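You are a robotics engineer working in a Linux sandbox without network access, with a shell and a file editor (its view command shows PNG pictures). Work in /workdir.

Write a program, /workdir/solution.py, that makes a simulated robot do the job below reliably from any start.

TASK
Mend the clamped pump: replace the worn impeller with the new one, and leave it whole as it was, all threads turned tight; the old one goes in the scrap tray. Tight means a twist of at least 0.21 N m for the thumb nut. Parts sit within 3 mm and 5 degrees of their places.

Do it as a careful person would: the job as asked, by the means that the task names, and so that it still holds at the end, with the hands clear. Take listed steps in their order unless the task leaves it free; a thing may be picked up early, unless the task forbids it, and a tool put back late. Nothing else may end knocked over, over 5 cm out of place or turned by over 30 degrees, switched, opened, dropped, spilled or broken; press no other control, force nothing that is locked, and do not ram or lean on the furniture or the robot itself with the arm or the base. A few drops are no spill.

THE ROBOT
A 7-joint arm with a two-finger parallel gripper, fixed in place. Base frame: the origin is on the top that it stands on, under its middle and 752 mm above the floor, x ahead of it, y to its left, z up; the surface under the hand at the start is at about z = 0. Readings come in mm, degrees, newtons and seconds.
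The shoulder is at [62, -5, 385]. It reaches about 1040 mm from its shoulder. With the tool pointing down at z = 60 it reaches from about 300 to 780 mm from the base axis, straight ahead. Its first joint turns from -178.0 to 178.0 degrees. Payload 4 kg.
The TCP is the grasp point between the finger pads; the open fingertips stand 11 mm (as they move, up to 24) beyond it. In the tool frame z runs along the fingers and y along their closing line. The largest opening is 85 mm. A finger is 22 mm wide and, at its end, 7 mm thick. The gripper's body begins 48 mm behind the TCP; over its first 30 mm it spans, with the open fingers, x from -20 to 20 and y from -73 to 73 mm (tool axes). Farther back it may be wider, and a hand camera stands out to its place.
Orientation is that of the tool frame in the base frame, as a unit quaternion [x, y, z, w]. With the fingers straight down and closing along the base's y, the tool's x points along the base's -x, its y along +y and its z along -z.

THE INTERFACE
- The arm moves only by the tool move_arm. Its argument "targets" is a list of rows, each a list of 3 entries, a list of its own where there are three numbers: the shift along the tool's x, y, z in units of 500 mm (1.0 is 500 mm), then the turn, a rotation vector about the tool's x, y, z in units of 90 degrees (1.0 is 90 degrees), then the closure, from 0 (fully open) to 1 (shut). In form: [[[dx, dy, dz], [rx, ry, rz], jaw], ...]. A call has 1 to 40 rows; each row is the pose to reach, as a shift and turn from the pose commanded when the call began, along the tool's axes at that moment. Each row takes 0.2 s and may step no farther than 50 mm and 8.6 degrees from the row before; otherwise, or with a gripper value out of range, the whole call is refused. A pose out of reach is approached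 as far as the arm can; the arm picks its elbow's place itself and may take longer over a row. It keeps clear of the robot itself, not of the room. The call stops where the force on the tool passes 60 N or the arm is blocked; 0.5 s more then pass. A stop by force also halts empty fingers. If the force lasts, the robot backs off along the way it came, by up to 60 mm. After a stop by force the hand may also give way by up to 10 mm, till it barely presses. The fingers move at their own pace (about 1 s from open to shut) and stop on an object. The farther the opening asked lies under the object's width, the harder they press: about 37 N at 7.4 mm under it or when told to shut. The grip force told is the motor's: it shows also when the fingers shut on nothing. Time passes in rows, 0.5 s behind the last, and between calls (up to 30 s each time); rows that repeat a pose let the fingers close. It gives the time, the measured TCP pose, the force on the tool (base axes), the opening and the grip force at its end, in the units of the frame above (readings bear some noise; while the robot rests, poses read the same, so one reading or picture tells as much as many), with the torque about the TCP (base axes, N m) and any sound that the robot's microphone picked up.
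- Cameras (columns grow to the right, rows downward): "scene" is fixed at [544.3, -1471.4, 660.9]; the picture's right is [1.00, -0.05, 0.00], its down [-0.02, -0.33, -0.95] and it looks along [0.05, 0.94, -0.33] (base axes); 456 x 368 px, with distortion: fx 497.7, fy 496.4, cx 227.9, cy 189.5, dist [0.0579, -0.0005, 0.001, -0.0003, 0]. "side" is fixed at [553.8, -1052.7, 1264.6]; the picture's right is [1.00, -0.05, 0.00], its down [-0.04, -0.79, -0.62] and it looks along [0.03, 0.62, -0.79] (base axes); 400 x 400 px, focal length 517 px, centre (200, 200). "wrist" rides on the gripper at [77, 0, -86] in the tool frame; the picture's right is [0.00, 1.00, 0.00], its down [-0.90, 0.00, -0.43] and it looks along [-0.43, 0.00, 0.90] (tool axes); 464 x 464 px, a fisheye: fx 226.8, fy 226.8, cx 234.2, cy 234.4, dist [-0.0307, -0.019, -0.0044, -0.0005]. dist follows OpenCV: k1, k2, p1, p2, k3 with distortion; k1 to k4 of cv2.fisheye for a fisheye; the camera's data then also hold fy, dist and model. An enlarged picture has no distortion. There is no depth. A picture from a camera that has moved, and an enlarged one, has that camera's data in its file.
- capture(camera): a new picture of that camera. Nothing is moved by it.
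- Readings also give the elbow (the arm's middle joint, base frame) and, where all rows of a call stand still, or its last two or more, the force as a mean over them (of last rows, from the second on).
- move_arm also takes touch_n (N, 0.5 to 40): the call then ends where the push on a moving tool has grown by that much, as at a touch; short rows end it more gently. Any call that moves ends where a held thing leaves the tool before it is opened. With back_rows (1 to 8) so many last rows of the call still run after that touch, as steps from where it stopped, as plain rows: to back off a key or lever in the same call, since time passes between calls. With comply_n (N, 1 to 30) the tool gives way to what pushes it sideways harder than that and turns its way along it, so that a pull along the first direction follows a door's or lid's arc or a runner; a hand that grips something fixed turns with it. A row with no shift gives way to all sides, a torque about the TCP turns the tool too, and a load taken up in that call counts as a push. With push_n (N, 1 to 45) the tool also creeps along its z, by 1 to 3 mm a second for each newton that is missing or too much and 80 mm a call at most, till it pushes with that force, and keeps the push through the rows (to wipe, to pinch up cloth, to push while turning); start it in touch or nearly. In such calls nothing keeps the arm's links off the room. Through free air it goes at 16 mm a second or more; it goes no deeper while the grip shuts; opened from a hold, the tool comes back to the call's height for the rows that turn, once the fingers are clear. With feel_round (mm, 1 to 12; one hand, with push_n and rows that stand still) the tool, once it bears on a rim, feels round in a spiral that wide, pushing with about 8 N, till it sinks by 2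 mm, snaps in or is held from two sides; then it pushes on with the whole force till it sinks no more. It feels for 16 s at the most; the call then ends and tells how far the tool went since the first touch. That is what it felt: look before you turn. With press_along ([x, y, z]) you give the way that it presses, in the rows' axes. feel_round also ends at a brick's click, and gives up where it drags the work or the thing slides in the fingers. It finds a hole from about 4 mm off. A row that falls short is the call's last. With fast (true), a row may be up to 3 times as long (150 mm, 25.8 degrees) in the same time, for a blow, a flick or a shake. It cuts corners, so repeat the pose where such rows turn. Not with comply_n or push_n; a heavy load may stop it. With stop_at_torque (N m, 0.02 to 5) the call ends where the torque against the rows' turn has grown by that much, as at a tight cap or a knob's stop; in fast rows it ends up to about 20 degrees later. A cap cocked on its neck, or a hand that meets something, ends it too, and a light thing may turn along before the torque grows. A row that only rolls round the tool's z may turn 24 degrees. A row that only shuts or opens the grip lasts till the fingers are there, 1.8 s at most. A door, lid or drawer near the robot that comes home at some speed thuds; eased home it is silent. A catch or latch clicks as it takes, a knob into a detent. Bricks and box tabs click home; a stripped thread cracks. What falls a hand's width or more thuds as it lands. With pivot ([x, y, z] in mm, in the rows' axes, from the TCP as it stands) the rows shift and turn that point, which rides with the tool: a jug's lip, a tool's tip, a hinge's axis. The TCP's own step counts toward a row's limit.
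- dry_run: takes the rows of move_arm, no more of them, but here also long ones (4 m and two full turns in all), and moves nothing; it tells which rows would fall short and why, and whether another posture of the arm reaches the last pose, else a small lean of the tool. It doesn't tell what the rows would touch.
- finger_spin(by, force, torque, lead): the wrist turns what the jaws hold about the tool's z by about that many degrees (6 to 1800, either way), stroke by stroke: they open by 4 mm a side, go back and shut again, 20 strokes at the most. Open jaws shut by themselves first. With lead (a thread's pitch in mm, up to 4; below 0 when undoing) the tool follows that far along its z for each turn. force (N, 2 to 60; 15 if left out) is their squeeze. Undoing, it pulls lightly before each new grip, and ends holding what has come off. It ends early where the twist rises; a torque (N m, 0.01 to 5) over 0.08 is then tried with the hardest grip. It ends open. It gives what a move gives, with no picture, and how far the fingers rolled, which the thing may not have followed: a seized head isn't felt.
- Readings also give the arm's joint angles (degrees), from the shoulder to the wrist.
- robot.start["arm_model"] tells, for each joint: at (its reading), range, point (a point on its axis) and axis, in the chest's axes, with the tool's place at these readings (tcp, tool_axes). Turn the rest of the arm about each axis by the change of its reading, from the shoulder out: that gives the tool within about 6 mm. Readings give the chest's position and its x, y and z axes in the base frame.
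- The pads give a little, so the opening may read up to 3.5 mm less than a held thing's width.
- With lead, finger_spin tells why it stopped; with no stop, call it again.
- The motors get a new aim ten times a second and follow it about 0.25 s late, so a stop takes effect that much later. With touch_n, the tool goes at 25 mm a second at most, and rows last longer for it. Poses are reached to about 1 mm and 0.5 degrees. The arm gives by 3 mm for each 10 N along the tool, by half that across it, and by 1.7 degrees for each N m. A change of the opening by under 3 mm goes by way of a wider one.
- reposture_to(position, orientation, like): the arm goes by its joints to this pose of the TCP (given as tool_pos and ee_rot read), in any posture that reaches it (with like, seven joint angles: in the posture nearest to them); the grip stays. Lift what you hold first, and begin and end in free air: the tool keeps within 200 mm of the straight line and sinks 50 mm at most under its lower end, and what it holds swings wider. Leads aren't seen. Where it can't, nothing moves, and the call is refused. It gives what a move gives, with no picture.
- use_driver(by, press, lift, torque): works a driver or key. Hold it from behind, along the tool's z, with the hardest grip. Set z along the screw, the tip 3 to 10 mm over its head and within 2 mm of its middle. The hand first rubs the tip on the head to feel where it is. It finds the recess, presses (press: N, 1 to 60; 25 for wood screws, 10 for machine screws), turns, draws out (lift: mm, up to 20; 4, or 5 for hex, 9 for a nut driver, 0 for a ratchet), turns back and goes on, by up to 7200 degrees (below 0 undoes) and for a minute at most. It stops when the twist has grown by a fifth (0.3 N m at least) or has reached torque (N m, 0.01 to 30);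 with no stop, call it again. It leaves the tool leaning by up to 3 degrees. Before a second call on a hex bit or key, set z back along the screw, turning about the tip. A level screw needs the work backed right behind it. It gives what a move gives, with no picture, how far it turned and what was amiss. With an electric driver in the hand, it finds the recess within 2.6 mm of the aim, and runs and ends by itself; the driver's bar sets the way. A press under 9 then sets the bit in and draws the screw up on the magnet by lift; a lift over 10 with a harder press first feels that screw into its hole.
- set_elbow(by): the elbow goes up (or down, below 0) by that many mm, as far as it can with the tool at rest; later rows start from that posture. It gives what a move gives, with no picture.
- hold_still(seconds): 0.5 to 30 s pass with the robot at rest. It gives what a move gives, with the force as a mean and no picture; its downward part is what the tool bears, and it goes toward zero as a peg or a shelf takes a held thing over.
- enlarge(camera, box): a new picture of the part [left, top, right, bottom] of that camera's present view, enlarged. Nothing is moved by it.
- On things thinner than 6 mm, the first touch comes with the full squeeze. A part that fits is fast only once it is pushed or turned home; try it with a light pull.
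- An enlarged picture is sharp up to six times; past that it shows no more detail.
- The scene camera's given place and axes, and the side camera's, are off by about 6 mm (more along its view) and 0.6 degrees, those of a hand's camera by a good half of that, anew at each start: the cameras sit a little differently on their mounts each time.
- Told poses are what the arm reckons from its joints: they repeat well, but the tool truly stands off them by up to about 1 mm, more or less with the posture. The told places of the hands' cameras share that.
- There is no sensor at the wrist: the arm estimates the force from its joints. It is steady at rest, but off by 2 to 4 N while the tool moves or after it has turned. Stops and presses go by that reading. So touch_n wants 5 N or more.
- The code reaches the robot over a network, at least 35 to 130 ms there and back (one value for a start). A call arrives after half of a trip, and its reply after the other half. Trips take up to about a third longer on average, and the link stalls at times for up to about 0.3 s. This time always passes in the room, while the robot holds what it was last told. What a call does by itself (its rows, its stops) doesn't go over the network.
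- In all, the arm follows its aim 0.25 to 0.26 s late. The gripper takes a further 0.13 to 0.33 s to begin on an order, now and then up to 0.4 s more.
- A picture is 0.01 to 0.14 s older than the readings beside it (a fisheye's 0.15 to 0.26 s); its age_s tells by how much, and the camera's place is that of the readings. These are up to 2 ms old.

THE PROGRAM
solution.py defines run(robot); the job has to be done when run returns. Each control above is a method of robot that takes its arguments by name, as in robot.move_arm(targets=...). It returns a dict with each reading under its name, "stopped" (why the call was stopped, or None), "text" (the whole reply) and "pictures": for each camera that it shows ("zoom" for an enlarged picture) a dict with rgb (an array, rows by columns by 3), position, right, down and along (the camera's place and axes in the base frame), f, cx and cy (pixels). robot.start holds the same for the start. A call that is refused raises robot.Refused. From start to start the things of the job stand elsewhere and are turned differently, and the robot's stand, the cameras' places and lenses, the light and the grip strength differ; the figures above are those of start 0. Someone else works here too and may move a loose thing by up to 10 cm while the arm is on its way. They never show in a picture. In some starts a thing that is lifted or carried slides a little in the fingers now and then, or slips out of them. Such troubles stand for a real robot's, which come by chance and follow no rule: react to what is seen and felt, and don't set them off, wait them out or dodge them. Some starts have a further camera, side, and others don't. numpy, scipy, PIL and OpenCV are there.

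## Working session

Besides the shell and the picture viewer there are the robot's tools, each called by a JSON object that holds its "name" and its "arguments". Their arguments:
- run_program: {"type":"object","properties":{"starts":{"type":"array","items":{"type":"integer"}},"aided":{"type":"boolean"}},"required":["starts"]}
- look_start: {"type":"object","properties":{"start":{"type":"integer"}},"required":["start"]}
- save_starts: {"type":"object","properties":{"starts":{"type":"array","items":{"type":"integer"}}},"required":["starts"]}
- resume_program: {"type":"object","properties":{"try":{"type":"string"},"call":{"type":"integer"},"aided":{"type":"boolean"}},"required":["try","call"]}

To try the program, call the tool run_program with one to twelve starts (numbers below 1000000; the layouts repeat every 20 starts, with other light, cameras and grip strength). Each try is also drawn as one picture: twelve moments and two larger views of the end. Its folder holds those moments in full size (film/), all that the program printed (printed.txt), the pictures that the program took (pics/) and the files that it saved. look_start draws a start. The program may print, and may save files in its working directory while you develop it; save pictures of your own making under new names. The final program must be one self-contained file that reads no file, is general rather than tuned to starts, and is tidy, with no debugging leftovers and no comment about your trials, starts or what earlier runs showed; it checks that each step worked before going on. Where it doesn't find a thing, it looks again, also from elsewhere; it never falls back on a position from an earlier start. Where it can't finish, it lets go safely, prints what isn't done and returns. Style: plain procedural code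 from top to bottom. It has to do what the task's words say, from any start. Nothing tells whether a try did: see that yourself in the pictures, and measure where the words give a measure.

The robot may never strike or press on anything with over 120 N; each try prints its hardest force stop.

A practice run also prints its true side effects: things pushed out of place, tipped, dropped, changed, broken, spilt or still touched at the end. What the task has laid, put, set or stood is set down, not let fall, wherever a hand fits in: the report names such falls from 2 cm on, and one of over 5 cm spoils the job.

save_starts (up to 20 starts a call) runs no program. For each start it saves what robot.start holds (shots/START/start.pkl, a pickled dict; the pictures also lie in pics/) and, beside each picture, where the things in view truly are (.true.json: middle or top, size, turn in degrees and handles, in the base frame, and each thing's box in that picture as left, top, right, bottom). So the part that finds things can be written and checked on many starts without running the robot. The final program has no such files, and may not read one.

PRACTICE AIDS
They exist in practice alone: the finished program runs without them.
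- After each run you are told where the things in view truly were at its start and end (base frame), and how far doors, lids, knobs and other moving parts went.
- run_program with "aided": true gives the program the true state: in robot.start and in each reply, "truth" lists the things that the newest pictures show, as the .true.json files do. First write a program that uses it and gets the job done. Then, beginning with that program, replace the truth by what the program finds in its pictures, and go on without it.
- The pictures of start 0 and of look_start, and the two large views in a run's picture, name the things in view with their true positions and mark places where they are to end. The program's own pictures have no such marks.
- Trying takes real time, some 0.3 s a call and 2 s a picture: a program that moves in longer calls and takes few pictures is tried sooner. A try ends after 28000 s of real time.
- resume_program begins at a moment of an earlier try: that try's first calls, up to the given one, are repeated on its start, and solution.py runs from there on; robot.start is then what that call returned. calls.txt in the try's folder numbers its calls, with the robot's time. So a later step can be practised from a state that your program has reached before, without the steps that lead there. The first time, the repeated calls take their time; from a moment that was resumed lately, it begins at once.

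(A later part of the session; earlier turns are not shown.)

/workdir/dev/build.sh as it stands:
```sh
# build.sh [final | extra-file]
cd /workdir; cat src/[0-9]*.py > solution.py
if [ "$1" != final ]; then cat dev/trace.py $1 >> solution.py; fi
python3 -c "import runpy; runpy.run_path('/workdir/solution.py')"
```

```bash
cd /workdir && grep -v "refine\|move_a1 " runs/039_start1023/log.txt | head -70 | cut -c1-200; echo; sed -n '/^> recover (second nut) #3[3-6]/,/#403/p' runs/037_start1023/log.txt | grep -v "refine\|move_a1 " | cut -c1-210
```

```text
> recover (second nut) #421 t=874.4 real=10
   #423 move_a5 t=876.8 ([50.8 -593.9 123.6] <d -99.4 t0.0,0.0>) F[-0.9 -1.5 -1.6] Tz-0.17 g85.3/0 q[-59, 86, 94, 74, 93, -95, -146] ez410 
   #424 move_a30 t=883.6 ([52.2 -440.6 430.8] <d 46.5 t0.0,0.0>) F[-0.1 -1.7 -0.6] Tz-0.1 g85.3/0 q[-44, 45, 99, 82, 135, -102, 1] ez680 
   #425 repost0 t=896.6 ([52.7 -440.1 429.3] <d -91.0 t0.2,-0.0>) F[0.5 -2.3 -0.5] Tz-0.25 g85.3/0 q[-89, 18, 3, 80, -1, 82, 1] ez785 
   #426 move_a13 t=899.9 ([51.5 -594.1 164.4] <d -128.7 t-0.3,0.1>) F[-1.1 -0.7 -1.3] Tz-0.26 g85.3/0 q[-84, 52, 13, 72, -12, 57, -30] ez644 
> look_for (second nut) #426 t=899.9 real=28
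   #427 move_a10 t=903.3 ([42.9 -505.6 319.5] <d -91.9 t-0.1,0.1>) F[-1.5 -2.7 0.6] Tz-0.22 g85.3/0 q[-90, 30, 3, 82, -1, 68, 1] ez747 
= guesses_in (pic429 second nut ([40.0 -582.3 6.5] <u 90.2 t89.9,-0.8>)) -> (([48.6 -591.6 0.0] <u 0.0 t0.0,0.0>))
> examine (second nut ([48.6 -591.6 0.0] <u 0.0 t0.0,0.0>)) #430 t=904.8 real=36
   #431 move_a20 t=910.3 ([38.6 -593.6 124.0] <d 8.8 t0.1,0.1>) F[-1.2 -1.8 -0.7] Tz-0.09 g85.3/0 q[-103, 58, -23, 72, 24, 55, 85] ez611 
   #434 move_a29 t=917.9 ([58.6 -593.2 124.4] <d 168.9 t-0.4,-0.1>) F[-4.1 -2.0 -1.0] Tz-0.29 g85.3/0 q[-78, 56, 26, 74, -26, 55, -83] ez615 
   #437 move_a15 t=922.5 ([49.4 -582.1 124.1] <d -90.8 t0.1,0.2>) F[-0.5 -2.0 -1.2] Tz-0.13 g85.3/0 q[-91, 54, 1, 76, 0, 51, 1] ez633 
= fit_silhouettes ((pic433 pic436 pic439) nut [48.6 -591.6 0.0] ((impeller ([301.6 -251.6 4.0] <u -0.8 t0.0,0.0>)) (impeller ([264.9 -570.8 172.0] <u -29.9 t0.0,0.0>)) (nut ([264.8 -516.8 204.0] <u 0.
= examine  -> ([48.2 -599.6 13.6] <u -123.0 t-88.1,4.0>)
= look_for  -> ([48.2 -599.6 13.6] <u -123.0 t-88.1,4.0>)
> screw_on (second nut) #439 t=923.2 real=57
> pick_up (second nut) #439 t=923.2 real=57
= grasp_for (second nut ([48.2 -599.6 13.6] <u -123.0 t-88.1,4.0>) ()) -> (([49.2 -576.6 26.4] <d -92.8 t-48.2,1.9>) 27.70)
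   #440 move_a9 t=928.7 ([50.6 -535.9 63.7] <d -93.0 t-48.4,1.8>) F[-0.3 0.9 0.0] Tz-0.09 g43.9/0 q[-90, 63, 0, 130, -1, -61, -2] ez576 
= grasp_for (second nut ([48.2 -599.6 13.6] <u -123.0 t-88.1,4.0>) () ([49.2 -576.6 26.4] <d -92.8 t-48.2,1.9>)) -> (([49.2 -576.6 26.4] <d -92.8 t-48.2,1.9>) 27.70)
   #443 move_a7 t=931.6 ([50.1 -558.4 42.5] <d -92.9 t-48.0,2.1>) F[-0.1 -0.8 -1.6] Tz-0.03 g43.9/0 q[-90, 66, 0, 124, -2, -58, -2] ez559 
   #449 move_a9 t=938.0 ([49.3 -576.5 25.8] <d -92.6 t-48.3,1.5>) F[-0.3 -0.9 0.4] Tz0.1 g43.9/0 q[-90, 68, 1, 120, -1, -57, -2] ez543 
= lower (([49.2 -576.6 26.4] <d -92.8 t-48.2,1.9>) 10) -> -0.29
= take_hold (second nut ([48.2 -599.6 13.6] <u -123.0 t-88.1,4.0>) 27.70) -> True
> draw_off (15.00) #450 t=939.4 real=70
   #451 move_a3 t=940.5 ([48.8 -576.2 41.2] <d -93.0 t-48.3,1.9>) F[0.4 -0.7 0.1] Tz-0.12 g28.1/38 q[-90, 66, 1, 121, -1, -55, -2] ez559 
> park () #451 t=940.5 real=71
= free_spot (second nut 300) -> [50.0 -580.0 0.0]
= placing_hand ([50.0 -580.0 0.0]) -> ([49.8 -586.4 28.4] <d -91.0 t21.9,-0.2>)
   #452 move_a12 t=944.3 ([49.3 -585.9 83.7] <d -91.0 t21.9,-0.3>) F[-0.2 -3.1 -0.8] Tz-0.01 g28.1/38 q[-91, 76, 2, 35, -1, 91, 1] ez485 
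= fit_freely (pic454 nut list21 8) -> ([49.7 -586.4 59.3] <u -129.6 t-20.0,-0.6>)
= check_grip () -> True
= grip ([9.2 -0.1 22.3] <d 38.4 t1.0,41.9>) part ([49.7 -586.4 59.3] <u -129.6 t-20.0,-0.6>) [('thumb nut', [265.0, -516.0, 212.0], -81.0, 0), ('thumb nut', [50.0, -580.0, 65.0], -44.0, 20)]
= placing_hand ([50.0 -580.0 0.0]) -> ([50.2 -582.5 27.2] <d -91.0 t22.0,0.3>)
> put_down (([50.2 -582.5 27.2] <d -91.0 t22.0,0.3>) [50.0 -580.0 0.0] 4.50) #455 t=946.4 real=81
   #456 move_a22 t=951.4 ([50.4 -583.0 28.1] <d -91.0 t22.0,0.3>) F[0.8 -0.5 -1.1] Tz0.09 g28.1/38 q[-90, 81, 2, 35, -1, 86, 0] ez451 stopped in row 22: touch
= lower (([50.2 -582.5 27.2] <d -91.0 t22.0,0.3>) 7) -> 0.87
   #458 move_a4 t=954.2 ([50.8 -582.3 82.5] <d -91.1 t21.9,0.4>) F[-0.7 -0.8 -1.0] Tz-0.11 g42.8/0 q[-90, 76, 2, 37, -1, 90, 0] ez490 
> look_for (second nut) #458 t=954.2 real=90
   #459 move_a10 t=957.3 ([52.2 -506.3 320.3] <d -91.0 t0.0,0.2>) F[-0.1 0.0 -1.4] Tz0.03 g42.8/0 q[-90, 31, 2, 81, -1, 68, 0] ez747 
= guesses_in (pic461 second nut ([50.3 -583.2 4.0] <u -129.3 t-19.8,-0.0>)) -> (([50.9 -580.7 0.0] <u 0.0 t0.0,0.0>))
= fit_upright (pic462 nut [50.9 -580.7 0.0] 25) -> ([50.5 -580.8 0.0] <u -2.4 t0.0,0.0>)
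= look_for  -> ([50.5 -580.8 0.0] <u -2.4 t0.0,0.0>)
= put_down  -> True
> pick_up (second nut) #462 t=958.1 real=96
= grasp_for (second nut ([50.5 -580.8 0.0] <u -2.4 t0.0,0.0>) ()) -> (([50.5 -580.8 27.0] <d -92.4 t0.0,0.0>) 27.70)
   #463 move_a9 t=961.4 ([50.9 -580.8 81.2] <d -92.4 t0.2,0.2>) F[-1.2 -0.4 -1.0] Tz0.01 g43.6/0 q[-90, 58, 1, 76, -1, 46, -1] ez609 
= fit_upright (pic465 nut [50.5 -580.8 0.0] 18) -> ([50.4 -580.4 0.0] <u 2.1 t0.0,0.0>)
= grasp_for (second nut ([50.4 -580.4 0.0] <u 2.1 t0.0,0.0>) () ([50.5 -580.8 27.0] <d -92.4 t0.0,0.0>)) -> (([50.4 -580.4 27.0] <d -87.9 t-0.0,0.0>) 27.70)
   #466 move_a7 t=964.5 ([50.4 -580.6 50.7] <d -88.1 t0.0,0.0>) F[0.6 -0.8 1.7] Tz0.03 g43.6/0 q[-91, 61, 0, 76, 0, 43, 3] ez591 
   #467 move_a8 t=966.6 ([50.4 -581.0 26.9] <d -88.1 t0.0,0.0>) F[0.1 0.5 -0.8] Tz-0.01 g43.6/0 q[-91, 63, 0, 76, 0, 41, 3] ez575 
= lower (([50.4 -580.4 27.0] <d -87.9 t-0.0,0.0>) 10) -> -0.10
= take_hold (second nut ([50.4 -580.4 0.0] <u 2.1 t0.0,0.0>) 27.70) -> True
> draw_off (15.00) #468 t=968.2 real=105
   #469 move_a4 t=969.6 ([49.7 -580.4 42.2] <d -88.1 t0.0,0.0>) F[-0.5 0.0 -0.5] Tz-0.16 g27.7/37 q[-91, 62, 0, 76, 0, 42, 3] ez585 
> start_thread (second nut) #469 t=969.6 real=107
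> slide_on (([265.1 -624.8 210.0] <u 0.0 t0.0,0.0>) 215.00 10) #469 t=969.6 real=107
   #470 move_a23 t=975.0 ([265.7 -623.0 266.6] <d 38.4 t0.1,-0.1>) F[0.1 -0.9 -0.5] Tz0.06 g27.7/37 q[-80, 58, -28, 43, 24, 83, 100] ez610 
   #471 move_a5 t=976.6 ([264.9 -624.2 252.8] <d 38.3 t0.0,-0.1>) F[0.6 1.3 -1.5] Tz-0.02 g27.7/38 q[-81, 59, -28, 44, 24, 82, 100] ez607 
= lower (([265.4 -624.4 252.1] <d 38.2 t-0.0,-0.0>) 10) -> 0.70
= fit_freely (pic473 nut list21 8) -> ([264.0 -626.1 225.8] <u 128.3 t-0.2,-0.3>)
= check_grip () -> True
= grip ([-2.0 0.7 27.2] <d -90.0 t-0.3,0.0>) part ([264.0 -626.1 225.8] <u 128.3 t-0.2,-0.3>) [('thumb nut', [265.0, -516.0, 212.0], -81.0, 0), ('thumb nut', [264.0, -625.0, 234.0], 81.0, 0)]
   #474 move_a2 t=978.6 ([266.4 -622.7 246.4] <d 38.3 t0.0,0.0>) F[-0.3 -0.2 1.0] Tz-0.02 g27.7/38 q[-81, 59, -28, 45, 24, 80, 100] ez607 
   #477 move_a5 t=981.8 ([266.0 -623.2 236.9] <d 38.3 t-0.0,0.5>) F[-0.5 4.0 6.5] Tz0.04 g27.7/38 q[-80, 59, -27, 46, 24, 79, 99] ez603 
= lower (([266.3 -623.2 237.2] <d 38.2 t0.3,0.2>) 10) -> -0.30
   #478 move_a29 t=988.2 ([263.1 -623.9 236.4] <d 178.1 t-0.3,-0.1>) F[-3.4 7.8 8.6] Tz0.01 g27.7/38 q[-67, 56, 15, 48, -13, 77, -104] ez618 
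= start_thread  -> 209.39
   #483 move_a12 t=996.7 ([265.0 -625.6 236.9] <d 38.1 t-0.0,0.4>) F[0.3 -0.1 -0.5] Tz0.15 g38.9/0 q[-87, 66, -56, 45, 49, 86, 90] ez563 
   #484 move_a12 t=1001.9 ([265.6 -623.9 236.5] <d 178.1 t0.0,0.0>) F[-3.2 5.3 0.0] Tz0.01 g27.7/38 q[-56, 62, 50, 48, -43, 84, -91] ez581 

> recover (second nut) #339 t=719.1 real=912
   #341 move_a5 t=722.3 ([244.9 -624.1 309.3] <d 26.0 t-0.3,-0.3>) F[1.0 -1.6 -0.9] Tz-0.07 g40.0/0 q[-83, 56, -34, 40, 27, 88, 89] ez622 
> look_for (second nut) #341 t=722.3 real=914
= guesses_in (pic344 second nut ([245.1 -624.1 0.0] <u 0.0 t0.0,0.0>)) -> ()
   #345 move_a15 t=728.2 ([222.6 -550.5 320.0] <d -73.3 t-0.3,0.0>) F[0.0 -0.4 -0.2] Tz-0.16 g40.0/0 q[-81, 41, -14, 64, 10, 76, -6] ez705 
= guesses_in (pic347 second nut ([245.1 -624.1 0.0] <u 0.0 t0.0,0.0>)) -> (([206.7 -625.0 204.0] <u 0.0 t0.0,0.0>) ([167.1 -624.2 0.0] <u 0.0 t0.0,0.0>))
> examine (second nut ([206.7 -625.0 204.0] <u 0.0 t0.0,0.0>)) #348 t=729.0 real=925
   #349 move_a14 t=733.2 ([197.1 -628.5 328.1] <d 23.4 t-0.1,-0.1>) F[2.0 -1.2 1.0] Tz0.05 g85.3/0 q[-87, 55, -32, 39, 26, 91, 91] ez631 
   #352 move_a29 t=740.7 ([216.7 -624.8 328.3] <d -177.1 t-0.0,0.1>) F[-0.7 -1.4 0.1] Tz-0.06 g85.3/0 q[-75, 52, 3, 40, -2, 89, -100] ez646 
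   #355 move_a15 t=745.3 ([204.7 -615.3 327.4] <d -76.8 t0.2,0.3>) F[0.4 -0.3 2.1] Tz-0.07 g85.3/0 q[-82, 51, -16, 44, 12, 87, -6] ez653 
> examine (second nut ([167.1 -624.2 0.0] <u 0.0 t0.0,0.0>)) #357 t=746.1 real=945
   #358 move_a16 t=753.1 ([158.0 -627.8 167.8] <d 19.9 t0.0,-0.1>) F[2.2 -0.2 1.1] Tz0.0 g85.3/0 q[-95, 62, -35, 58, 33, 69, 84] ez587 
   #361 move_a29 t=760.5 ([177.2 -624.7 183.6] <d 179.5 t-0.1,0.1>) F[-2.5 1.6 -0.5] Tz-0.12 g85.3/0 q[-77, 56, 7, 58, -6, 66, -98] ez621 
   #364 move_a15 t=765.1 ([165.9 -614.4 250.5] <d -80.0 t0.0,-0.3>) F[0.9 -1.7 0.6] Tz-0.02 g85.3/0 q[-88, 52, -17, 57, 14, 74, -7] ez648 
= fit_silhouettes ((pic360 pic363 pic366) nut [167.1 -624.2 0.0] ((impeller ([301.6 -251.6 4.0] <u -0.8 t0.0,0.0>)) (impeller ([264.9 -570.8 172.0] <u -29.9 t0.0,0.0>)) (nut ([264.8 -516.8 204.0] <u 0.0 t0.0,0.
= fit_freely (pic360 nut (([166.5 -623.2 0.0] <u 7.7 t0.0,0.0>) ([166.5 -623.2 0.0] <u 7.7 t0.0,0.0>)) 8) -> ([166.1 -623.2 13.9] <d 7.7 t0.1,0.7>)
= examine  -> ([166.1 -623.2 15.7] <d 7.7 t0.1,0.7>)
= look_for  -> ([166.1 -623.2 15.7] <d 7.7 t0.1,0.7>)
> screw_on (second nut) #366 t=765.9 real=965
> pick_up (second nut) #366 t=765.9 real=965
= grasp_for (second nut ([166.1 -623.2 15.7] <d 7.7 t0.1,0.7>) ()) -> (([157.6 -612.3 23.9] <d -52.0 t-47.2,-36.2>) 27.70)
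   #367 move_a17 t=772.1 ([128.0 -574.5 52.2] <d -52.0 t-47.2,-36.1>) F[2.1 0.7 0.3] Tz-0.17 g43.6/0 q[-132, 81, -37, 112, 40, -34, 41] ez453 
   #368 set_el0 t=774.2 ([128.1 -574.6 52.4] <d -52.0 t-47.2,-36.0>) F[1.5 0.0 1.3] Tz-0.1 g43.6/0 q[-110, 71, -8, 113, 50, -56, 10] ez520 out of reach, approached as far as the arm can: row 1
= grasp_for (second nut ([166.1 -623.2 15.7] <d 7.7 t0.1,0.7>) () ([157.6 -612.3 23.9] <d -52.0 t-47.2,-36.2>)) -> (([157.6 -612.3 23.9] <d -52.0 t-47.2,-36.2>) 27.70)
   #371 move_a7 t=777.1 ([145.5 -595.5 35.1] <d -52.1 t-47.4,-36.3>) F[1.2 0.4 -1.1] Tz-0.14 g43.6/0 q[-108, 74, -9, 108, 48, -55, 9] ez501 
   #377 move_a9 t=783.5 ([157.8 -611.9 23.1] <d -52.0 t-47.0,-36.2>) F[-0.8 0.5 0.1] Tz0.04 g43.6/0 q[-106, 75, -9, 105, 47, -53, 8] ez492 
= lower (([157.6 -612.3 23.9] <d -52.0 t-47.2,-36.2>) 10) -> -0.24
= take_hold (second nut ([166.1 -623.2 15.7] <d 7.7 t0.1,0.7>) 27.70) -> True
> draw_off (15.00) #378 t=784.8 real=980
   #379 move_a4 t=786.2 ([157.6 -612.2 39.1] <d -52.0 t-46.9,-36.1>) F[-0.4 -0.5 0.5] Tz0.06 g27.7/38 q[-106, 73, -9, 106, 47, -52, 7] ez507 
> park () #379 t=786.2 real=981
= free_spot (second nut 300) -> [50.0 -600.0 0.0]
= placing_hand ([50.0 -600.0 0.0]) -> ([62.8 -609.8 31.5] <d -49.7 t14.9,27.2>)
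   #380 move_a15 t=790.7 ([63.1 -609.8 86.6] <d -49.7 t15.1,27.1>) F[-1.1 -3.0 0.6] Tz-0.19 g27.7/38 q[-84, 80, -24, 34, 45, 93, 17] ez461 
> put_down (([62.8 -609.8 31.5] <d -49.7 t14.9,27.2>) [50.0 -600.0 0.0] 4.50) #380 t=790.7 real=988
   #381 move_a22 t=795.8 ([63.1 -610.4 28.9] <d -49.6 t15.0,27.2>) F[-0.7 2.3 2.8] Tz-0.03 g27.7/38 q[-83, 86, -22, 31, 45, 90, 17] ez419 stopped in row 22: touch
= lower (([62.8 -609.8 31.5] <d -49.7 t14.9,27.2>) 7) -> -2.60
   #383 move_a4 t=798.4 ([62.8 -609.4 83.2] <d -49.6 t14.9,27.2>) F[-0.5 1.4 1.1] Tz0.0 g41.8/0 q[-84, 80, -22, 34, 44, 92, 17] ez462 
> look_for (second nut) #383 t=798.4 real=995
   #384 move_a17 t=803.2 ([56.6 -528.4 319.6] <d -90.6 t-0.1,-0.1>) F[-0.9 0.4 0.5] Tz-0.09 g41.8/0 q[-110, 38, -35, 75, 22, 73, -17] ez718 
= guesses_in (pic386 second nut ([55.8 -606.3 14.9] <d 3.0 t64.7,61.3>)) -> (([49.6 -601.6 0.0] <u 0.0 t0.0,0.0>))
> examine (second nut ([49.6 -601.6 0.0] <u 0.0 t0.0,0.0>)) #387 t=804.8 real=1003
   #388 move_a20 t=810.2 ([39.8 -603.4 124.5] <d 9.1 t-0.1,-0.0>) F[0.9 1.5 1.0] Tz-0.12 g85.3/0 q[-114, 67, -51, 69, 51, 66, 71] ez555 
   #391 move_a29 t=817.5 ([59.2 -603.6 124.2] <d 169.0 t-0.2,-0.1>) F[-1.9 2.5 -1.2] Tz-0.17 g85.3/0 q[-94, 56, -8, 70, 8, 54, -106] ez618 
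   #394 move_a15 t=822.1 ([49.3 -591.8 123.6] <d -90.6 t0.1,0.2>) F[-0.5 0.8 0.2] Tz-0.09 g85.3/0 q[-106, 59, -30, 72, 32, 57, -20] ez603 
= fit_silhouettes ((pic390 pic393 pic396) nut [49.6 -601.6 0.0] ((impeller ([301.6 -251.6 4.0] <u -0.8 t0.0,0.0>)) (impeller ([264.9 -570.8 172.0] <u -29.9 t0.0,0.0>)) (nut ([264.8 -516.8 204.0] <u 0.0 t0.0,0.0
= examine  -> ([56.1 -607.1 13.6] <u -43.9 t-65.2,-59.1>)
= look_for  -> ([56.1 -607.1 13.6] <u -43.9 t-65.2,-59.1>)
= put_down  -> True
> pick_up (second nut) #396 t=822.9 real=1022
= grasp_for (second nut ([56.1 -607.1 13.6] <u -43.9 t-65.2,-59.1>) ()) -> (([42.7 -591.1 29.5] <d -46.3 t-30.3,-23.2>) 27.70)
   #397 move_a15 t=828.6 ([22.0 -563.6 73.4] <d -46.5 t-30.5,-23.4>) F[1.3 1.7 1.7] Tz-0.27 g43.9/0 q[-135, 65, -38, 106, 54, -2, 21] ez565 
   #398 set_el0 t=831.1 ([22.3 -563.3 73.0] <d -46.5 t-30.3,-23.2>) F[0.1 2.4 0.5] Tz-0.2 g43.9/0 q[-118, 57, -11, 107, 81, -24, -18] ez613 out of reach, approached as far as the arm can: row 1
= grasp_for (second nut ([56.1 -607.1 13.6] <u -43.9 t-65.2,-59.1>) () ([42.7 -591.1 29.5] <d -46.3 t-30.3,-23.2>)) -> (([42.7 -591.1 29.5] <d -46.3 t-30.3,-23.2>) 27.70)
   #401 move_a7 t=834.1 ([33.9 -579.9 48.3] <d -46.5 t-30.3,-23.2>) F[-0.6 -0.1 0.7] Tz0.01 g43.9/0 q[-116, 61, -11, 104, 78, -23, -15] ez589 
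```

```bash
cd /workdir && bash dev/build.sh && rm -rf src_040 && cp -r src src_040 && df -h /workdir | tail -1 && du -sh runs
```

```text
/dev/vda        252G  7.9G   74G  10% /
6.5G	runs
```

{"name": "run_program", "arguments": {"starts": [2000,2001,2002,2003,2005,2006,2009,2010,2011,2014,2015,2019], "aided": true}}

```text
start 2000: the program ran to its end; ended at 925 s after 446 calls; force stops 0; side effects: none; picture: runs/040_start2000/film.png
truly, at the start (base frame, mm): new impeller middle [691.0, -397.0, 12.0], turned 92.0 degrees; strainer cover middle [590.0, -216.0, 196.0], turned -45.0 degrees; thumb nut middle [552.0, -177.0, 212.0], turned -45.0 degrees; thumb nut middle [629.0, -254.0, 212.0], turned -45.0 degrees; scrap tray top [389.0, 35.0, 4.0], turned -45.0 degrees; scrap tray middle [389.0, 35.0, 18.0], turned -45.0 degrees; submersible pump middle [639.0, 242.0, 140.0], turned -41.0 degrees; submersible pump middle [563.0, 339.0, 140.0], turned -51.0 degrees
truly, at the end (base frame, mm): new impeller middle [591.0, -216.0, 184.0], turned 75.0 degrees; strainer cover middle [591.0, -216.0, 196.0], turned -45.0 degrees; thumb nut middle [552.0, -177.0, 212.0], turned -42.0 degrees; thumb nut middle [629.0, -254.0, 212.0], turned 139.0 degrees; worn impeller middle [390.0, 37.0, 16.0], turned -23.0 degrees; scrap tray top [389.0, 35.0, 4.0], turned -45.0 degrees; leaflet middle [973.0, -203.0, 133.0], turned -55.0 degrees
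! screw_on Slipped the first nut slipped out of the fingers
! screw_on Slipped the second nut slipped out of the fingers
! screw_on Slipped the second nut slipped out of the fingers
The pump is whole with its new impeller, and the worn one is in the scrap tray.
real time 1091

start 2001: the program ran to its end; ended at 710 s after 313 calls; force stops 0; side effects: none; picture: runs/040_start2001/film.png
truly, at the start (base frame, mm): new impeller middle [676.0, -303.0, 12.0], turned -18.0 degrees; strainer cover middle [484.0, -180.0, 196.0], turned -45.0 degrees; thumb nut middle [446.0, -142.0, 212.0], turned -45.0 degrees; thumb nut middle [523.0, -219.0, 212.0], turned -45.0 degrees; scrap tray top [283.0, 71.0, 4.0], turned -45.0 degrees; submersible pump middle [533.0, 277.0, 140.0], turned -41.0 degrees; scrap tray middle [283.0, 71.0, 18.0], turned -45.0 degrees; submersible pump middle [457.0, 374.0, 140.0], turned -51.0 degrees
truly, at the end (base frame, mm): new impeller middle [484.0, -180.0, 184.0], turned 15.0 degrees; strainer cover middle [485.0, -180.0, 196.0], turned -45.0 degrees; thumb nut middle [446.0, -142.0, 212.0], turned -46.0 degrees; thumb nut middle [523.0, -219.0, 212.0], turned -31.0 degrees; worn impeller middle [303.0, 63.0, 16.0], turned -1.0 degrees; scrap tray top [283.0, 71.0, 4.0], turned -45.0 degrees
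The pump is whole with its new impeller, and the worn one is in the scrap tray.
real time 992

start 2002: the program ran to its end; ended at 782 s after 348 calls; force stops 0; side effects: none; picture: runs/040_start2002/film.png
truly, at the start (base frame, mm): new impeller middle [432.0, -34.0, 12.0], turned -69.0 degrees; strainer cover middle [491.0, 117.0, 196.0], turned -135.0 degrees; thumb nut middle [530.0, 155.0, 212.0], turned -135.0 degrees; thumb nut middle [453.0, 78.0, 212.0], turned -135.0 degrees; scrap tray top [743.0, 318.0, 4.0], turned -135.0 degrees
truly, at the end (base frame, mm): new impeller middle [492.0, 117.0, 184.0], turned -75.0 degrees; strainer cover middle [492.0, 116.0, 196.0], turned -135.0 degrees; thumb nut middle [530.0, 155.0, 212.0], turned -129.0 degrees; thumb nut middle [453.0, 78.0, 212.0], turned -135.0 degrees; worn impeller middle [721.0, 310.0, 16.0], turned -139.0 degrees; scrap tray top [743.0, 318.0, 4.0], turned -135.0 degrees; leaflet middle [512.0, -184.0, 133.0], turned -131.0 degrees
The pump is whole with its new impeller, and the worn one is in the scrap tray.
real time 1036

start 2003: the program ran to its end; ended at 799 s after 346 calls; force stops 0; side effects: none; picture: runs/040_start2003/film.png
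truly, at the start (base frame, mm): new impeller middle [237.0, -763.0, 12.0], turned -156.0 degrees; strainer cover middle [265.0, -570.0, 196.0], turned -90.0 degrees; thumb nut middle [265.0, -516.0, 212.0], turned -90.0 degrees; thumb nut middle [265.0, -624.0, 212.0], turned -90.0 degrees; scrap tray top [300.0, -250.0, 4.0], turned -90.0 degrees
truly, at the end (base frame, mm): new impeller middle [265.0, -570.0, 184.0], turned -150.0 degrees; strainer cover middle [265.0, -571.0, 196.0], turned -90.0 degrees; thumb nut middle [265.0, -516.0, 212.0], turned -76.0 degrees; thumb nut middle [265.0, -624.0, 212.0], turned -79.0 degrees; worn impeller middle [302.0, -252.0, 16.0], turned -61.0 degrees; scrap tray top [300.0, -250.0, 4.0], turned -90.0 degrees; leaflet middle [585.0, -745.0, 133.0], turned -93.0 degrees
The pump is whole with its new impeller, and the worn one is in the scrap tray.
real time 1054

start 2005: the program ran to its end; ended at 697 s after 316 calls; force stops 0; side effects: none; picture: runs/040_start2005/film.png
truly, at the start (base frame, mm): new impeller middle [458.0, 626.0, 12.0], turned -4.0 degrees; strainer cover middle [286.0, 520.0, 196.0], turned 45.0 degrees; thumb nut middle [248.0, 482.0, 212.0], turned 45.0 degrees; thumb nut middle [325.0, 558.0, 212.0], turned 45.0 degrees; scrap tray top [228.0, 385.0, 4.0], turned 147.0 degrees
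truly, at the end (base frame, mm): new impeller middle [286.0, 520.0, 184.0], turned -15.0 degrees; strainer cover middle [286.0, 520.0, 196.0], turned 45.0 degrees; thumb nut middle [248.0, 482.0, 212.0], turned 54.0 degrees; thumb nut middle [325.0, 558.0, 212.0], turned 63.0 degrees; worn impeller middle [239.0, 367.0, 16.0], turned 19.0 degrees; scrap tray top [228.0, 385.0, 4.0], turned 147.0 degrees; scrap tray middle [228.0, 385.0, 18.0], turned 147.0 degrees; leaflet middle [335.0, 884.0, 133.0], turned 53.0 degrees
The pump is whole with its new impeller, and the worn one is in the scrap tray.
real time 996

start 2006: the program ran to its end; ended at 694 s after 322 calls; force stops 0; side effects: none; picture: runs/040_start2006/film.png
truly, at the start (base frame, mm): new impeller middle [642.0, -247.0, 12.0], turned 30.0 degrees; strainer cover middle [484.0, -180.0, 196.0], turned -45.0 degrees; thumb nut middle [446.0, -142.0, 212.0], turned -45.0 degrees; thumb nut middle [523.0, -219.0, 212.0], turned -45.0 degrees; scrap tray top [283.0, 71.0, 4.0], turned -45.0 degrees
truly, at the end (base frame, mm): new impeller middle [484.0, -180.0, 184.0], turned 15.0 degrees; strainer cover middle [485.0, -180.0, 196.0], turned -45.0 degrees; thumb nut middle [446.0, -142.0, 212.0], turned -38.0 degrees; thumb nut middle [523.0, -219.0, 212.0], turned -26.0 degrees; worn impeller middle [304.0, 63.0, 16.0], turned 0.0 degrees; scrap tray top [283.0, 71.0, 4.0], turned -45.0 degrees
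The pump is whole with its new impeller, and the worn one is in the scrap tray.
real time 913

start 2009: the program ran to its end; ended at 763 s after 369 calls; force stops 0; side effects: none; picture: runs/040_start2009/film.png
truly, at the start (base frame, mm): new impeller middle [600.0, 222.0, 12.0], turned -12.0 degrees; strainer cover middle [470.0, 215.0, 196.0], turned 0.0 degrees; thumb nut middle [416.0, 215.0, 212.0], turned 0.0 degrees; thumb nut middle [524.0, 215.0, 212.0], turned 0.0 degrees; scrap tray top [150.0, 250.0, 4.0], turned 0.0 degrees
truly, at the end (base frame, mm): new impeller middle [470.0, 215.0, 184.0], turned -60.0 degrees; strainer cover middle [470.0, 215.0, 196.0], turned 0.0 degrees; thumb nut middle [416.0, 215.0, 212.0], turned 10.0 degrees; thumb nut middle [524.0, 215.0, 212.0], turned 9.0 degrees; worn impeller middle [171.0, 260.0, 16.0], turned 37.0 degrees; scrap tray top [150.0, 250.0, 4.0], turned 0.0 degrees; leaflet middle [802.0, 415.0, 133.0], turned -3.0 degrees
! scrap Slipped the worn impeller slipped out of the fingers
! put_on Slipped the new impeller slipped out of the fingers
The pump is whole with its new impeller, and the worn one is in the scrap tray.
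real time 1015

start 2010: the program ran to its end; ended at 685 s after 317 calls; force stops 0; side effects: none; picture: runs/040_start2010/film.png
truly, at the start (base frame, mm): new impeller middle [325.0, 287.0, 12.0], turned 137.0 degrees; strainer cover middle [265.0, 430.0, 196.0], turned -90.0 degrees; thumb nut middle [265.0, 484.0, 212.0], turned -90.0 degrees; thumb nut middle [265.0, 376.0, 212.0], turned -90.0 degrees; scrap tray top [300.0, 750.0, 4.0], turned -90.0 degrees; leaflet middle [598.0, 148.0, 133.0], turned -98.0 degrees
truly, at the end (base frame, mm): strainer cover middle [265.0, 431.0, 196.0], turned -90.0 degrees; thumb nut middle [265.0, 484.0, 212.0], turned -81.0 degrees; thumb nut middle [265.0, 376.0, 212.0], turned -80.0 degrees; worn impeller middle [290.0, 728.0, 16.0], turned -92.0 degrees; scrap tray top [300.0, 750.0, 4.0], turned -90.0 degrees
The pump is whole with its new impeller, and the worn one is in the scrap tray.
real time 975

start 2011: the program ran to its end; ended at 738 s after 330 calls; force stops 0; side effects: none; picture: runs/040_start2011/film.png
truly, at the start (base frame, mm): new impeller middle [0.0, -421.0, 12.0], turned -98.0 degrees; strainer cover middle [117.0, -491.0, 196.0], turned 135.0 degrees; thumb nut middle [155.0, -530.0, 212.0], turned 135.0 degrees; thumb nut middle [78.0, -453.0, 212.0], turned 135.0 degrees; scrap tray top [318.0, -742.0, 4.0], turned 135.0 degrees; leaflet middle [-231.0, -426.0, 133.0], turned 134.0 degrees
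truly, at the end (base frame, mm): new impeller middle [117.0, -492.0, 184.0], turned 15.0 degrees; strainer cover middle [117.0, -492.0, 196.0], turned 135.0 degrees; thumb nut middle [155.0, -530.0, 212.0], turned 147.0 degrees; thumb nut middle [78.0, -453.0, 212.0], turned 153.0 degrees; worn impeller middle [311.0, -722.0, 16.0], turned 140.0 degrees; scrap tray top [318.0, -742.0, 4.0], turned 135.0 degrees; leaflet middle [-231.0, -426.0, 133.0], turned 134.0 degrees
The pump is whole with its new impeller, and the worn one is in the scrap tray.
real time 977

start 2014: the program ran to its end; ended at 698 s after 316 calls; force stops 0; side effects: none; picture: runs/040_start2014/film.png
truly, at the start (base frame, mm): new impeller middle [359.0, 211.0, 12.0], turned -152.0 degrees; strainer cover middle [520.0, 165.0, 196.0], turned 0.0 degrees; thumb nut middle [466.0, 165.0, 212.0], turned 0.0 degrees; thumb nut middle [574.0, 165.0, 212.0], turned 0.0 degrees; scrap tray top [200.0, 200.0, 4.0], turned 0.0 degrees
truly, at the end (base frame, mm): new impeller middle [520.0, 165.0, 184.0], turned -180.0 degrees; strainer cover middle [521.0, 165.0, 196.0], turned 0.0 degrees; thumb nut middle [466.0, 165.0, 212.0], turned 14.0 degrees; thumb nut middle [574.0, 165.0, 212.0], turned 26.0 degrees; worn impeller middle [220.0, 209.0, 16.0], turned 38.0 degrees; scrap tray top [200.0, 200.0, 4.0], turned 0.0 degrees; leaflet middle [866.0, 298.0, 133.0], turned 19.0 degrees
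The pump is whole with its new impeller, and the worn one is in the scrap tray.
real time 904

start 2015: the program ran to its end; ended at 960 s after 458 calls; force stops 0; side effects: none; picture: runs/040_start2015/film.png
truly, at the start (base frame, mm): new impeller middle [654.0, -497.0, 12.0], turned 128.0 degrees; strainer cover middle [590.0, -216.0, 196.0], turned -45.0 degrees; thumb nut middle [552.0, -177.0, 212.0], turned -45.0 degrees; thumb nut middle [629.0, -254.0, 212.0], turned -45.0 degrees; scrap tray top [389.0, 35.0, 4.0], turned -45.0 degrees; submersible pump middle [639.0, 242.0, 140.0], turned -41.0 degrees; submersible pump middle [563.0, 339.0, 140.0], turned -51.0 degrees; submersible pump middle [474.0, 415.0, 140.0], turned -37.0 degrees; scrap tray middle [389.0, 35.0, 18.0], turned -45.0 degrees
truly, at the end (base frame, mm): new impeller middle [591.0, -215.0, 184.0], turned 135.0 degrees; strainer cover middle [591.0, -215.0, 196.0], turned -45.0 degrees; thumb nut middle [552.0, -177.0, 212.0], turned -41.0 degrees; thumb nut middle [629.0, -254.0, 212.0], turned 21.0 degrees; worn impeller middle [391.0, 36.0, 16.0], turned -23.0 degrees; scrap tray top [389.0, 35.0, 4.0], turned -45.0 degrees; leaflet middle [947.0, -316.0, 133.0], turned -48.0 degrees
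! scrap Slipped the worn impeller slipped out of the fingers
! scrap Slipped the worn impeller slipped out of the fingers
! scrap Slipped the worn impeller slipped out of the fingers
! put_on Slipped the new impeller slipped out of the fingers
! screw_on Slipped the second nut slipped out of the fingers
The pump is whole with its new impeller, and the worn one is in the scrap tray.
real time 1126

start 2019: the program ran to its end; ended at 954 s after 521 calls; force stops 0; side effects: none; picture: runs/040_start2019/film.png
truly, at the start (base frame, mm): new impeller middle [580.0, -292.0, 12.0], turned 102.0 degrees; strainer cover middle [520.0, -145.0, 196.0], turned -45.0 degrees; thumb nut middle [482.0, -107.0, 212.0], turned -45.0 degrees; thumb nut middle [558.0, -183.0, 212.0], turned -45.0 degrees; scrap tray top [318.0, 106.0, 4.0], turned -45.0 degrees; submersible pump middle [568.0, 312.0, 140.0], turned -41.0 degrees; submersible pump middle [492.0, 409.0, 140.0], turned -51.0 degrees; submersible pump middle [403.0, 486.0, 140.0], turned -37.0 degrees
truly, at the end (base frame, mm): new impeller middle [520.0, -145.0, 184.0], turned 136.0 degrees; strainer cover middle [519.0, -145.0, 196.0], turned -45.0 degrees; thumb nut middle [482.0, -107.0, 212.0], turned -36.0 degrees; thumb nut middle [558.0, -183.0, 212.0], turned 3.0 degrees; worn impeller middle [325.0, 112.0, 16.0], turned -7.0 degrees; scrap tray top [318.0, 106.0, 4.0], turned -45.0 degrees; leaflet middle [849.0, -66.0, 133.0], turned -41.0 degrees
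! find Stuck the pump was not found
! find Stuck the pump was not found
! screw_on Slipped the second nut slipped out of the fingers
The pump is whole with its new impeller, and the worn one is in the scrap tray.
real time 1251
```

```bash
cd /workdir; ls; head -c 7000 runs/040_start2019/log.txt; ls runs/040_start2019 runs/040_start2019/pics | head -60
```

```text
dev
pics
runs
shots
solution.py
src
src_011
src_032
src_040
start0
> find (pump) #0 t=0.0 real=0
  . refine pic2 cover (([518.1 -138.4 168.2] <u 135.0 t0.3,-0.0>) 0.61)
= sight_pump () -> ([518.1 -138.4 172.0] <u 135.0 t0.0,0.0>)
   #3 repost0 t=8.3 ([444.2 215.4 429.5] <d 29.3 t-0.2,-0.1>) F[-0.6 2.2 0.1] Tz-0.04 g85.2/0 q[31, 18, 2, 80, 0, 82, 1] ez785 
   #4 move_a12 t=11.6 ([443.1 -116.1 369.5] <d -17.1 t0.4,-0.2>) F[-0.1 4.6 -0.8] Tz-0.01 g85.2/0 q[-2, 15, 20, 97, -6, 69, 6] ez791 
   #5 move_a1 t=12.4 ([443.4 -115.7 369.4] <d -17.0 t0.3,-0.2>) F[-0.8 4.7 -0.7] Tz0.0 g85.2/0 q[-2, 15, 20, 97, -6, 69, 6] ez791 
   #8 move_a15 t=16.4 ([518.0 -138.5 314.2] <d 78.3 t-0.1,0.1>) F[-3.0 3.8 -0.4] Tz0.03 g85.2/0 q[-19, 28, -3, 88, 2, 65, 94] ez758 
   #9 move_a1 t=17.2 ([518.5 -138.4 313.9] <d 78.2 t-0.1,0.1>) F[-3.2 3.3 0.2] Tz0.07 g85.2/0 q[-18, 28, -2, 88, 2, 65, 94] ez758 
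   #12 move_a15 t=21.2 ([443.7 -116.0 265.0] <d -16.8 t0.2,0.3>) F[-3.1 3.3 -0.8] Tz-0.1 g85.2/0 q[-3, 23, 19, 108, -10, 52, 10] ez772 
   #13 move_a1 t=22.0 ([443.7 -115.9 265.3] <d -16.7 t0.2,0.3>) F[-2.6 3.2 -0.7] Tz-0.12 g85.2/0 q[-3, 23, 19, 108, -10, 52, 10] ez772 
   #16 move_a16 t=26.2 ([518.2 -138.5 257.5] <d -111.8 t0.0,0.0>) F[-1.5 3.5 1.4] Tz0.08 g85.2/0 q[9, 35, 40, 94, -26, 60, -72] ez726 
   #17 move_a1 t=27.0 ([518.1 -138.3 257.8] <d -111.6 t-0.1,-0.1>) F[-0.9 3.4 0.8] Tz0.05 g85.2/0 q[9, 35, 40, 94, -26, 60, -72] ez726 
  . refine pic7 cover (([517.8 -142.4 174.6] <u 135.0 t0.7,0.7>) 0.67)
  . refine pic11 cover (([517.1 -146.1 161.2] <u 134.9 t-0.1,0.1>) 0.73)
  . refine pic15 cover (([517.7 -142.4 174.8] <u 134.9 t0.7,0.9>) 0.45)
= mount [0. 0. 0. 0. 0. 0.]
   #20 move_a27 t=33.7 ([306.9 415.2 400.2] <d 59.5 t0.0,-0.3>) F[-1.6 3.0 -3.1] Tz-0.06 g85.2/0 q[55, 25, -6, 76, 3, 79, -2] ez768 
   #21 move_a1 t=34.6 ([307.1 415.2 400.1] <d 59.3 t0.0,-0.3>) F[-1.9 3.1 -3.6] Tz-0.02 g85.2/0 q[55, 25, -6, 76, 3, 79, -2] ez768 
   #23 move_a15 t=38.6 ([542.3 -7.1 399.4] <d -0.8 t0.2,0.2>) F[-1.9 4.6 -0.6] Tz0.04 g85.2/0 q[9, 25, 16, 77, -7, 80, 6] ez766 
   #24 move_a1 t=39.4 ([542.3 -6.6 399.7] <d -0.8 t0.2,0.2>) F[-2.0 3.5 -0.5] Tz0.02 g85.2/0 q[9, 25, 16, 77, -7, 80, 6] ez766 
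  . refine pic26 cover (([517.0 -143.2 161.2] <u 134.9 t0.1,0.2>) 0.75)
= sight_pump () -> ([517.0 -143.2 172.0] <u 134.9 t0.0,0.0>)
   #27 move_a5 t=41.6 ([444.4 -116.4 370.5] <d -20.4 t-0.0,-0.1>) F[-1.2 3.9 0.2] Tz0.16 g85.2/0 q[0, 15, 22, 97, -6, 70, 3] ez791 
   #28 move_a1 t=42.4 ([444.4 -116.4 370.4] <d -20.3 t-0.1,0.0>) F[-1.5 4.3 0.7] Tz0.14 g85.2/0 q[0, 15, 22, 97, -6, 70, 3] ez790 
   #31 move_a15 t=46.4 ([516.8 -143.9 314.8] <d 74.6 t-0.3,-0.0>) F[-2.0 2.7 -0.5] Tz0.03 g85.2/0 q[-17, 27, 1, 88, 0, 65, 92] ez758 
   #32 move_a1 t=47.2 ([516.7 -143.8 314.9] <d 74.4 t-0.3,-0.0>) F[-1.6 1.8 -0.3] Tz0.03 g85.2/0 q[-16, 27, 1, 88, 0, 65, 92] ez758 
   #35 move_a15 t=51.2 ([444.4 -116.3 265.1] <d -20.4 t0.1,0.1>) F[-0.4 2.8 1.2] Tz-0.16 g85.2/0 q[0, 23, 24, 108, -12, 52, 9] ez771 
   #36 move_a1 t=52.0 ([444.5 -116.3 265.4] <d -20.3 t0.1,-0.0>) F[-0.6 2.9 0.5] Tz-0.14 g85.2/0 q[0, 23, 24, 108, -12, 52, 9] ez771 
   #39 move_a16 t=56.2 ([517.3 -143.0 258.1] <d -115.6 t0.0,0.0>) F[-1.0 3.5 -0.7] Tz0.11 g85.2/0 q[11, 37, 45, 94, -29, 62, -73] ez720 
   #40 move_a1 t=57.0 ([517.0 -142.9 257.9] <d -115.5 t-0.0,-0.2>) F[-1.1 3.5 -0.5] Tz0.09 g85.2/0 q[11, 37, 45, 94, -29, 62, -72] ez720 
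  . refine pic30 cover (([517.7 -142.5 175.1] <u 134.9 t0.8,1.1>) 0.68)
  . refine pic34 cover (([518.0 -143.3 168.2] <u 134.9 t-0.1,0.2>) 0.53)
  . refine pic38 cover (([518.3 -142.8 171.6] <u 134.9 t0.9,0.1>) 0.54)
  . refine pic42 cover (([518.2 -150.2 172.3] <u 135.0 t-0.1,0.1>) 0.44)
= mount [0. 0. 0. 0. 0. 0.]
   #43 move_a16 t=61.5 ([475.0 -246.4 400.2] <d -30.7 t-0.3,0.2>) F[0.4 3.4 -1.7] Tz-0.04 g85.2/0 q[-14, 25, 26, 77, -11, 80, 9] ez764 
   #44 move_a1 t=62.3 ([475.3 -246.3 399.8] <d -30.7 t-0.2,0.3>) F[-0.4 3.7 -0.7] Tz-0.06 g85.2/0 q[-14, 25, 26, 77, -11, 80, 9] ez764 
  . refine pic46 cover (([518.9 -142.7 161.8] <u 134.9 t0.1,0.1>) 0.73)
= sight_pump () -> ([518.9 -142.7 172.0] <u 134.9 t0.0,0.0>)
   #47 move_a5 t=64.6 ([448.1 -112.1 370.6] <d -23.2 t-0.0,-0.1>) F[-1.1 2.1 0.5] Tz0.03 g85.2/0 q[2, 15, 24, 96, -6, 70, 0] ez790 
   #48 move_a1 t=65.4 ([448.2 -112.6 370.5] <d -23.3 t0.0,0.0>) F[-1.4 2.4 0.4] Tz0.01 g85.2/0 q[2, 16, 24, 96, -6, 70, 0] ez790 
   #51 move_a15 t=69.4 ([519.2 -141.9 314.6] <d 71.8 t-0.1,-0.1>) F[-4.4 3.4 0.3] Tz0.04 g85.2/0 q[-17, 28, 0, 88, 0, 65, 89] ez758 
   #52 move_a1 t=70.2 ([519.0 -141.9 314.8] <d 71.6 t-0.0,-0.2>) F[-4.4 3.4 0.5] Tz0.01 g85.2/0 q[-17, 28, 0, 88, 0, 65, 89] ez758 
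   #55 move_a15 t=74.2 ([447.5 -112.7 265.2] <d -23.1 t0.3,0.2>) F[0.5 2.2 0.4] Tz0.05 g85.2/0 q[0, 23, 23, 107, -11, 52, 5] ez770 
   #56 move_a1 t=75.0 ([447.8 -112.3 265.3] <d -23.0 t0.3,0.2>) F[1.1 2.1 -0.3] Tz0.05 g85.2/0 q[0, 23, 23, 107, -11, 52, 5] ez771 
   #59 move_a16 t=79.2 ([519.3 -143.5 258.3] <d -118.6 t-0.1,0.1>) F[-0.9 2.6 0.7] Tz-0.06 g85.2/0 q[10, 37, 45, 94, -28, 62, -76] ez719 
   #60 move_a1 t=80.0 ([519.5 -143.0 258.4] <d -118.4 t-0.1,-0.1>) F[-0.5 1.8 0.6] Tz-0.07 g85.2/0 q[10, 37, 45, 94, -28, 62, -76] ez720 
  . refine pic50 cover (([518.6 -142.9 176.7] <u 134.9 t0.2,-0.4>) 0.74)
  . refine pic54 cover (([517.2 -145.7 161.8] <u 134.9 t-0.1,0.1>) 0.73)
  . refine pic58 cover (([517.1 -142.3 174.1] <u 134.9 t1.6,2.7>) 0.53)
  . refine pic62 cover (([518.5 -149.8 172.2] <u 134.9 t0.0,-0.2>) 0.47)
= mount [0. 0. 0. 0. 0. 0.]
   #63 move_a17 t=84.7 ([218.5 -456.2 399.4] <d -70.8 t-0.0,0.2>) F[-0.7 2.5 -1.8] Tz0.06 g85.2/0 q[-48, 27, 38, 77, -16, 81, 14] ez759 
   #64 move_a1 t=85.5 ([219.0 -456.0 399.0] <d -70.8 t-0.0,0.2>) F[-1.2 2.8 -0.9] Tz0.08 g85.2/0 q[-48, 27, 38, 77, -16, 81, 14] ez759 
  . refine pic66 cover (([516.0 -149.3 166.9] <u 135.0 t0.1,0.3>) 0.72)
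= sight_pump () -> ([516.0 -149.3 172.0] <u 135.0 t0.0,0.0>)
   #67 move_a13 t=89.2 ([447.8 -111.4 370.6] <d -28.2 t-0.1,-0.1>) F[-2.9 2.5 -0.8] Tz0.01 g85.2/0 q[-2, 15, 18, 96, -5, 69, -7] ez791 
   #68 move_a1 t=90.0 ([448.0 -112.7 370.8] <d -28.2 t0.1,-0.1>) F[-3.0 3.0 -2.0] Tz-0.04 g85.2/0 q[-2, 15, 19, 96, -5, 70, -6] ez790 
   #71 move_a15 t=94.0 ([516.7 -149.3 315.2] <d 67.0 t0.0,0.0>) F[-1.5 3.3 -1.0] Tz0.02 g85.2/0 q[-19, 28, -1, 87, 1, 65, 85] ez757 
   #72 move_a1 t=94.8 ([516.5 -149.2 315.2] <d 66.7 t0.0,0.0>) F[-1.4 3.5 -0.3] Tz0.02 g85.2/0 q[-19, 28, -1, 87, 1, 65, 84] ez757 
   #75 move_a15 t=98.8 ([447.9 -113.2 264.7] <d -28.4 t0.1,0.1>) F[-2.1 2.6 0.2] Tz0.01 g85.2/0 q[0, 23, 22, 107, -11, 52, -1] ez771 
   #76 move_a1 t=99.6 ([448.2 -113.2 265.2] <d -28.1 t0.1,0.1>) F[-2.5 2.7 -0.2] Tz0.01 g85.2/0 q[0, 23, 22, 107, -11, 52, -1] ez771 
   #79 move_a16 t=103.8 ([515.8 -148.9 258.3] <d -123.0 t-0.1,0.1>) F[-1.5 2.7 0.4] Tz-0.02 g85.2/0 q[8, 36, 42, 94, -26, 61, -81] ez724 
   #80 move_a1 t=104.6 ([515.8 -149.1 258.0] <d -123.0 t-0.0,-0.2>) F[-0.5 1.4 0.7] Tz-0.05 g85.2/0 q[8, 36, 42, 94, -27, 60, -81] ez724 
  . refine pic70 cover (([518.8 -142.8 176.6] <u 135.0 t0.8,-0.3>) 0.4runs/040_start2019:
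calls.txt
film
film.png
fit_0002.pkl
fit_0007.pkl
fit_0011.pkl
fit_0015.pkl
fit_0026.pkl
fit_0030.pkl
fit_0034.pkl
fit_0038.pkl
fit_0042.pkl
fit_0046.pkl
fit_0050.pkl
fit_0054.pkl
fit_0058.pkl
fit_0062.pkl
fit_0066.pkl
fit_0070.pkl
fit_0100.pkl
fit_0104.pkl
fit_0108.pkl
fit_0112.pkl
fit_0120.pkl
fit_0124.pkl
fit_0128.pkl
fit_0132.pkl
fit_0140.pkl
fit_0144.pkl
fit_0148.pkl
fit_0158.pkl
fit_0165.pkl
fit_0169.pkl
fit_0173.pkl
fit_0177.pkl
fit_0185.pkl
fit_0186.pkl
fit_0190.pkl
fit_0194.pkl
fit_0198.pkl
fit_0202.pkl
fit_0206.pkl
fit_0212.pkl
fit_0273.pkl
fit_0312.pkl
fit_0328.pkl
fit_0335.pkl
fit_0343.pkl
fit_0350.pkl
fit_0354.pkl
fit_0365.pkl
fit_0372.pkl
fit_0375.pkl
fit_0384.pkl
fit_0395.pkl
fit_0398.pkl
fit_0409.pkl
fit_0451.pkl
fit_0455.pkl
```

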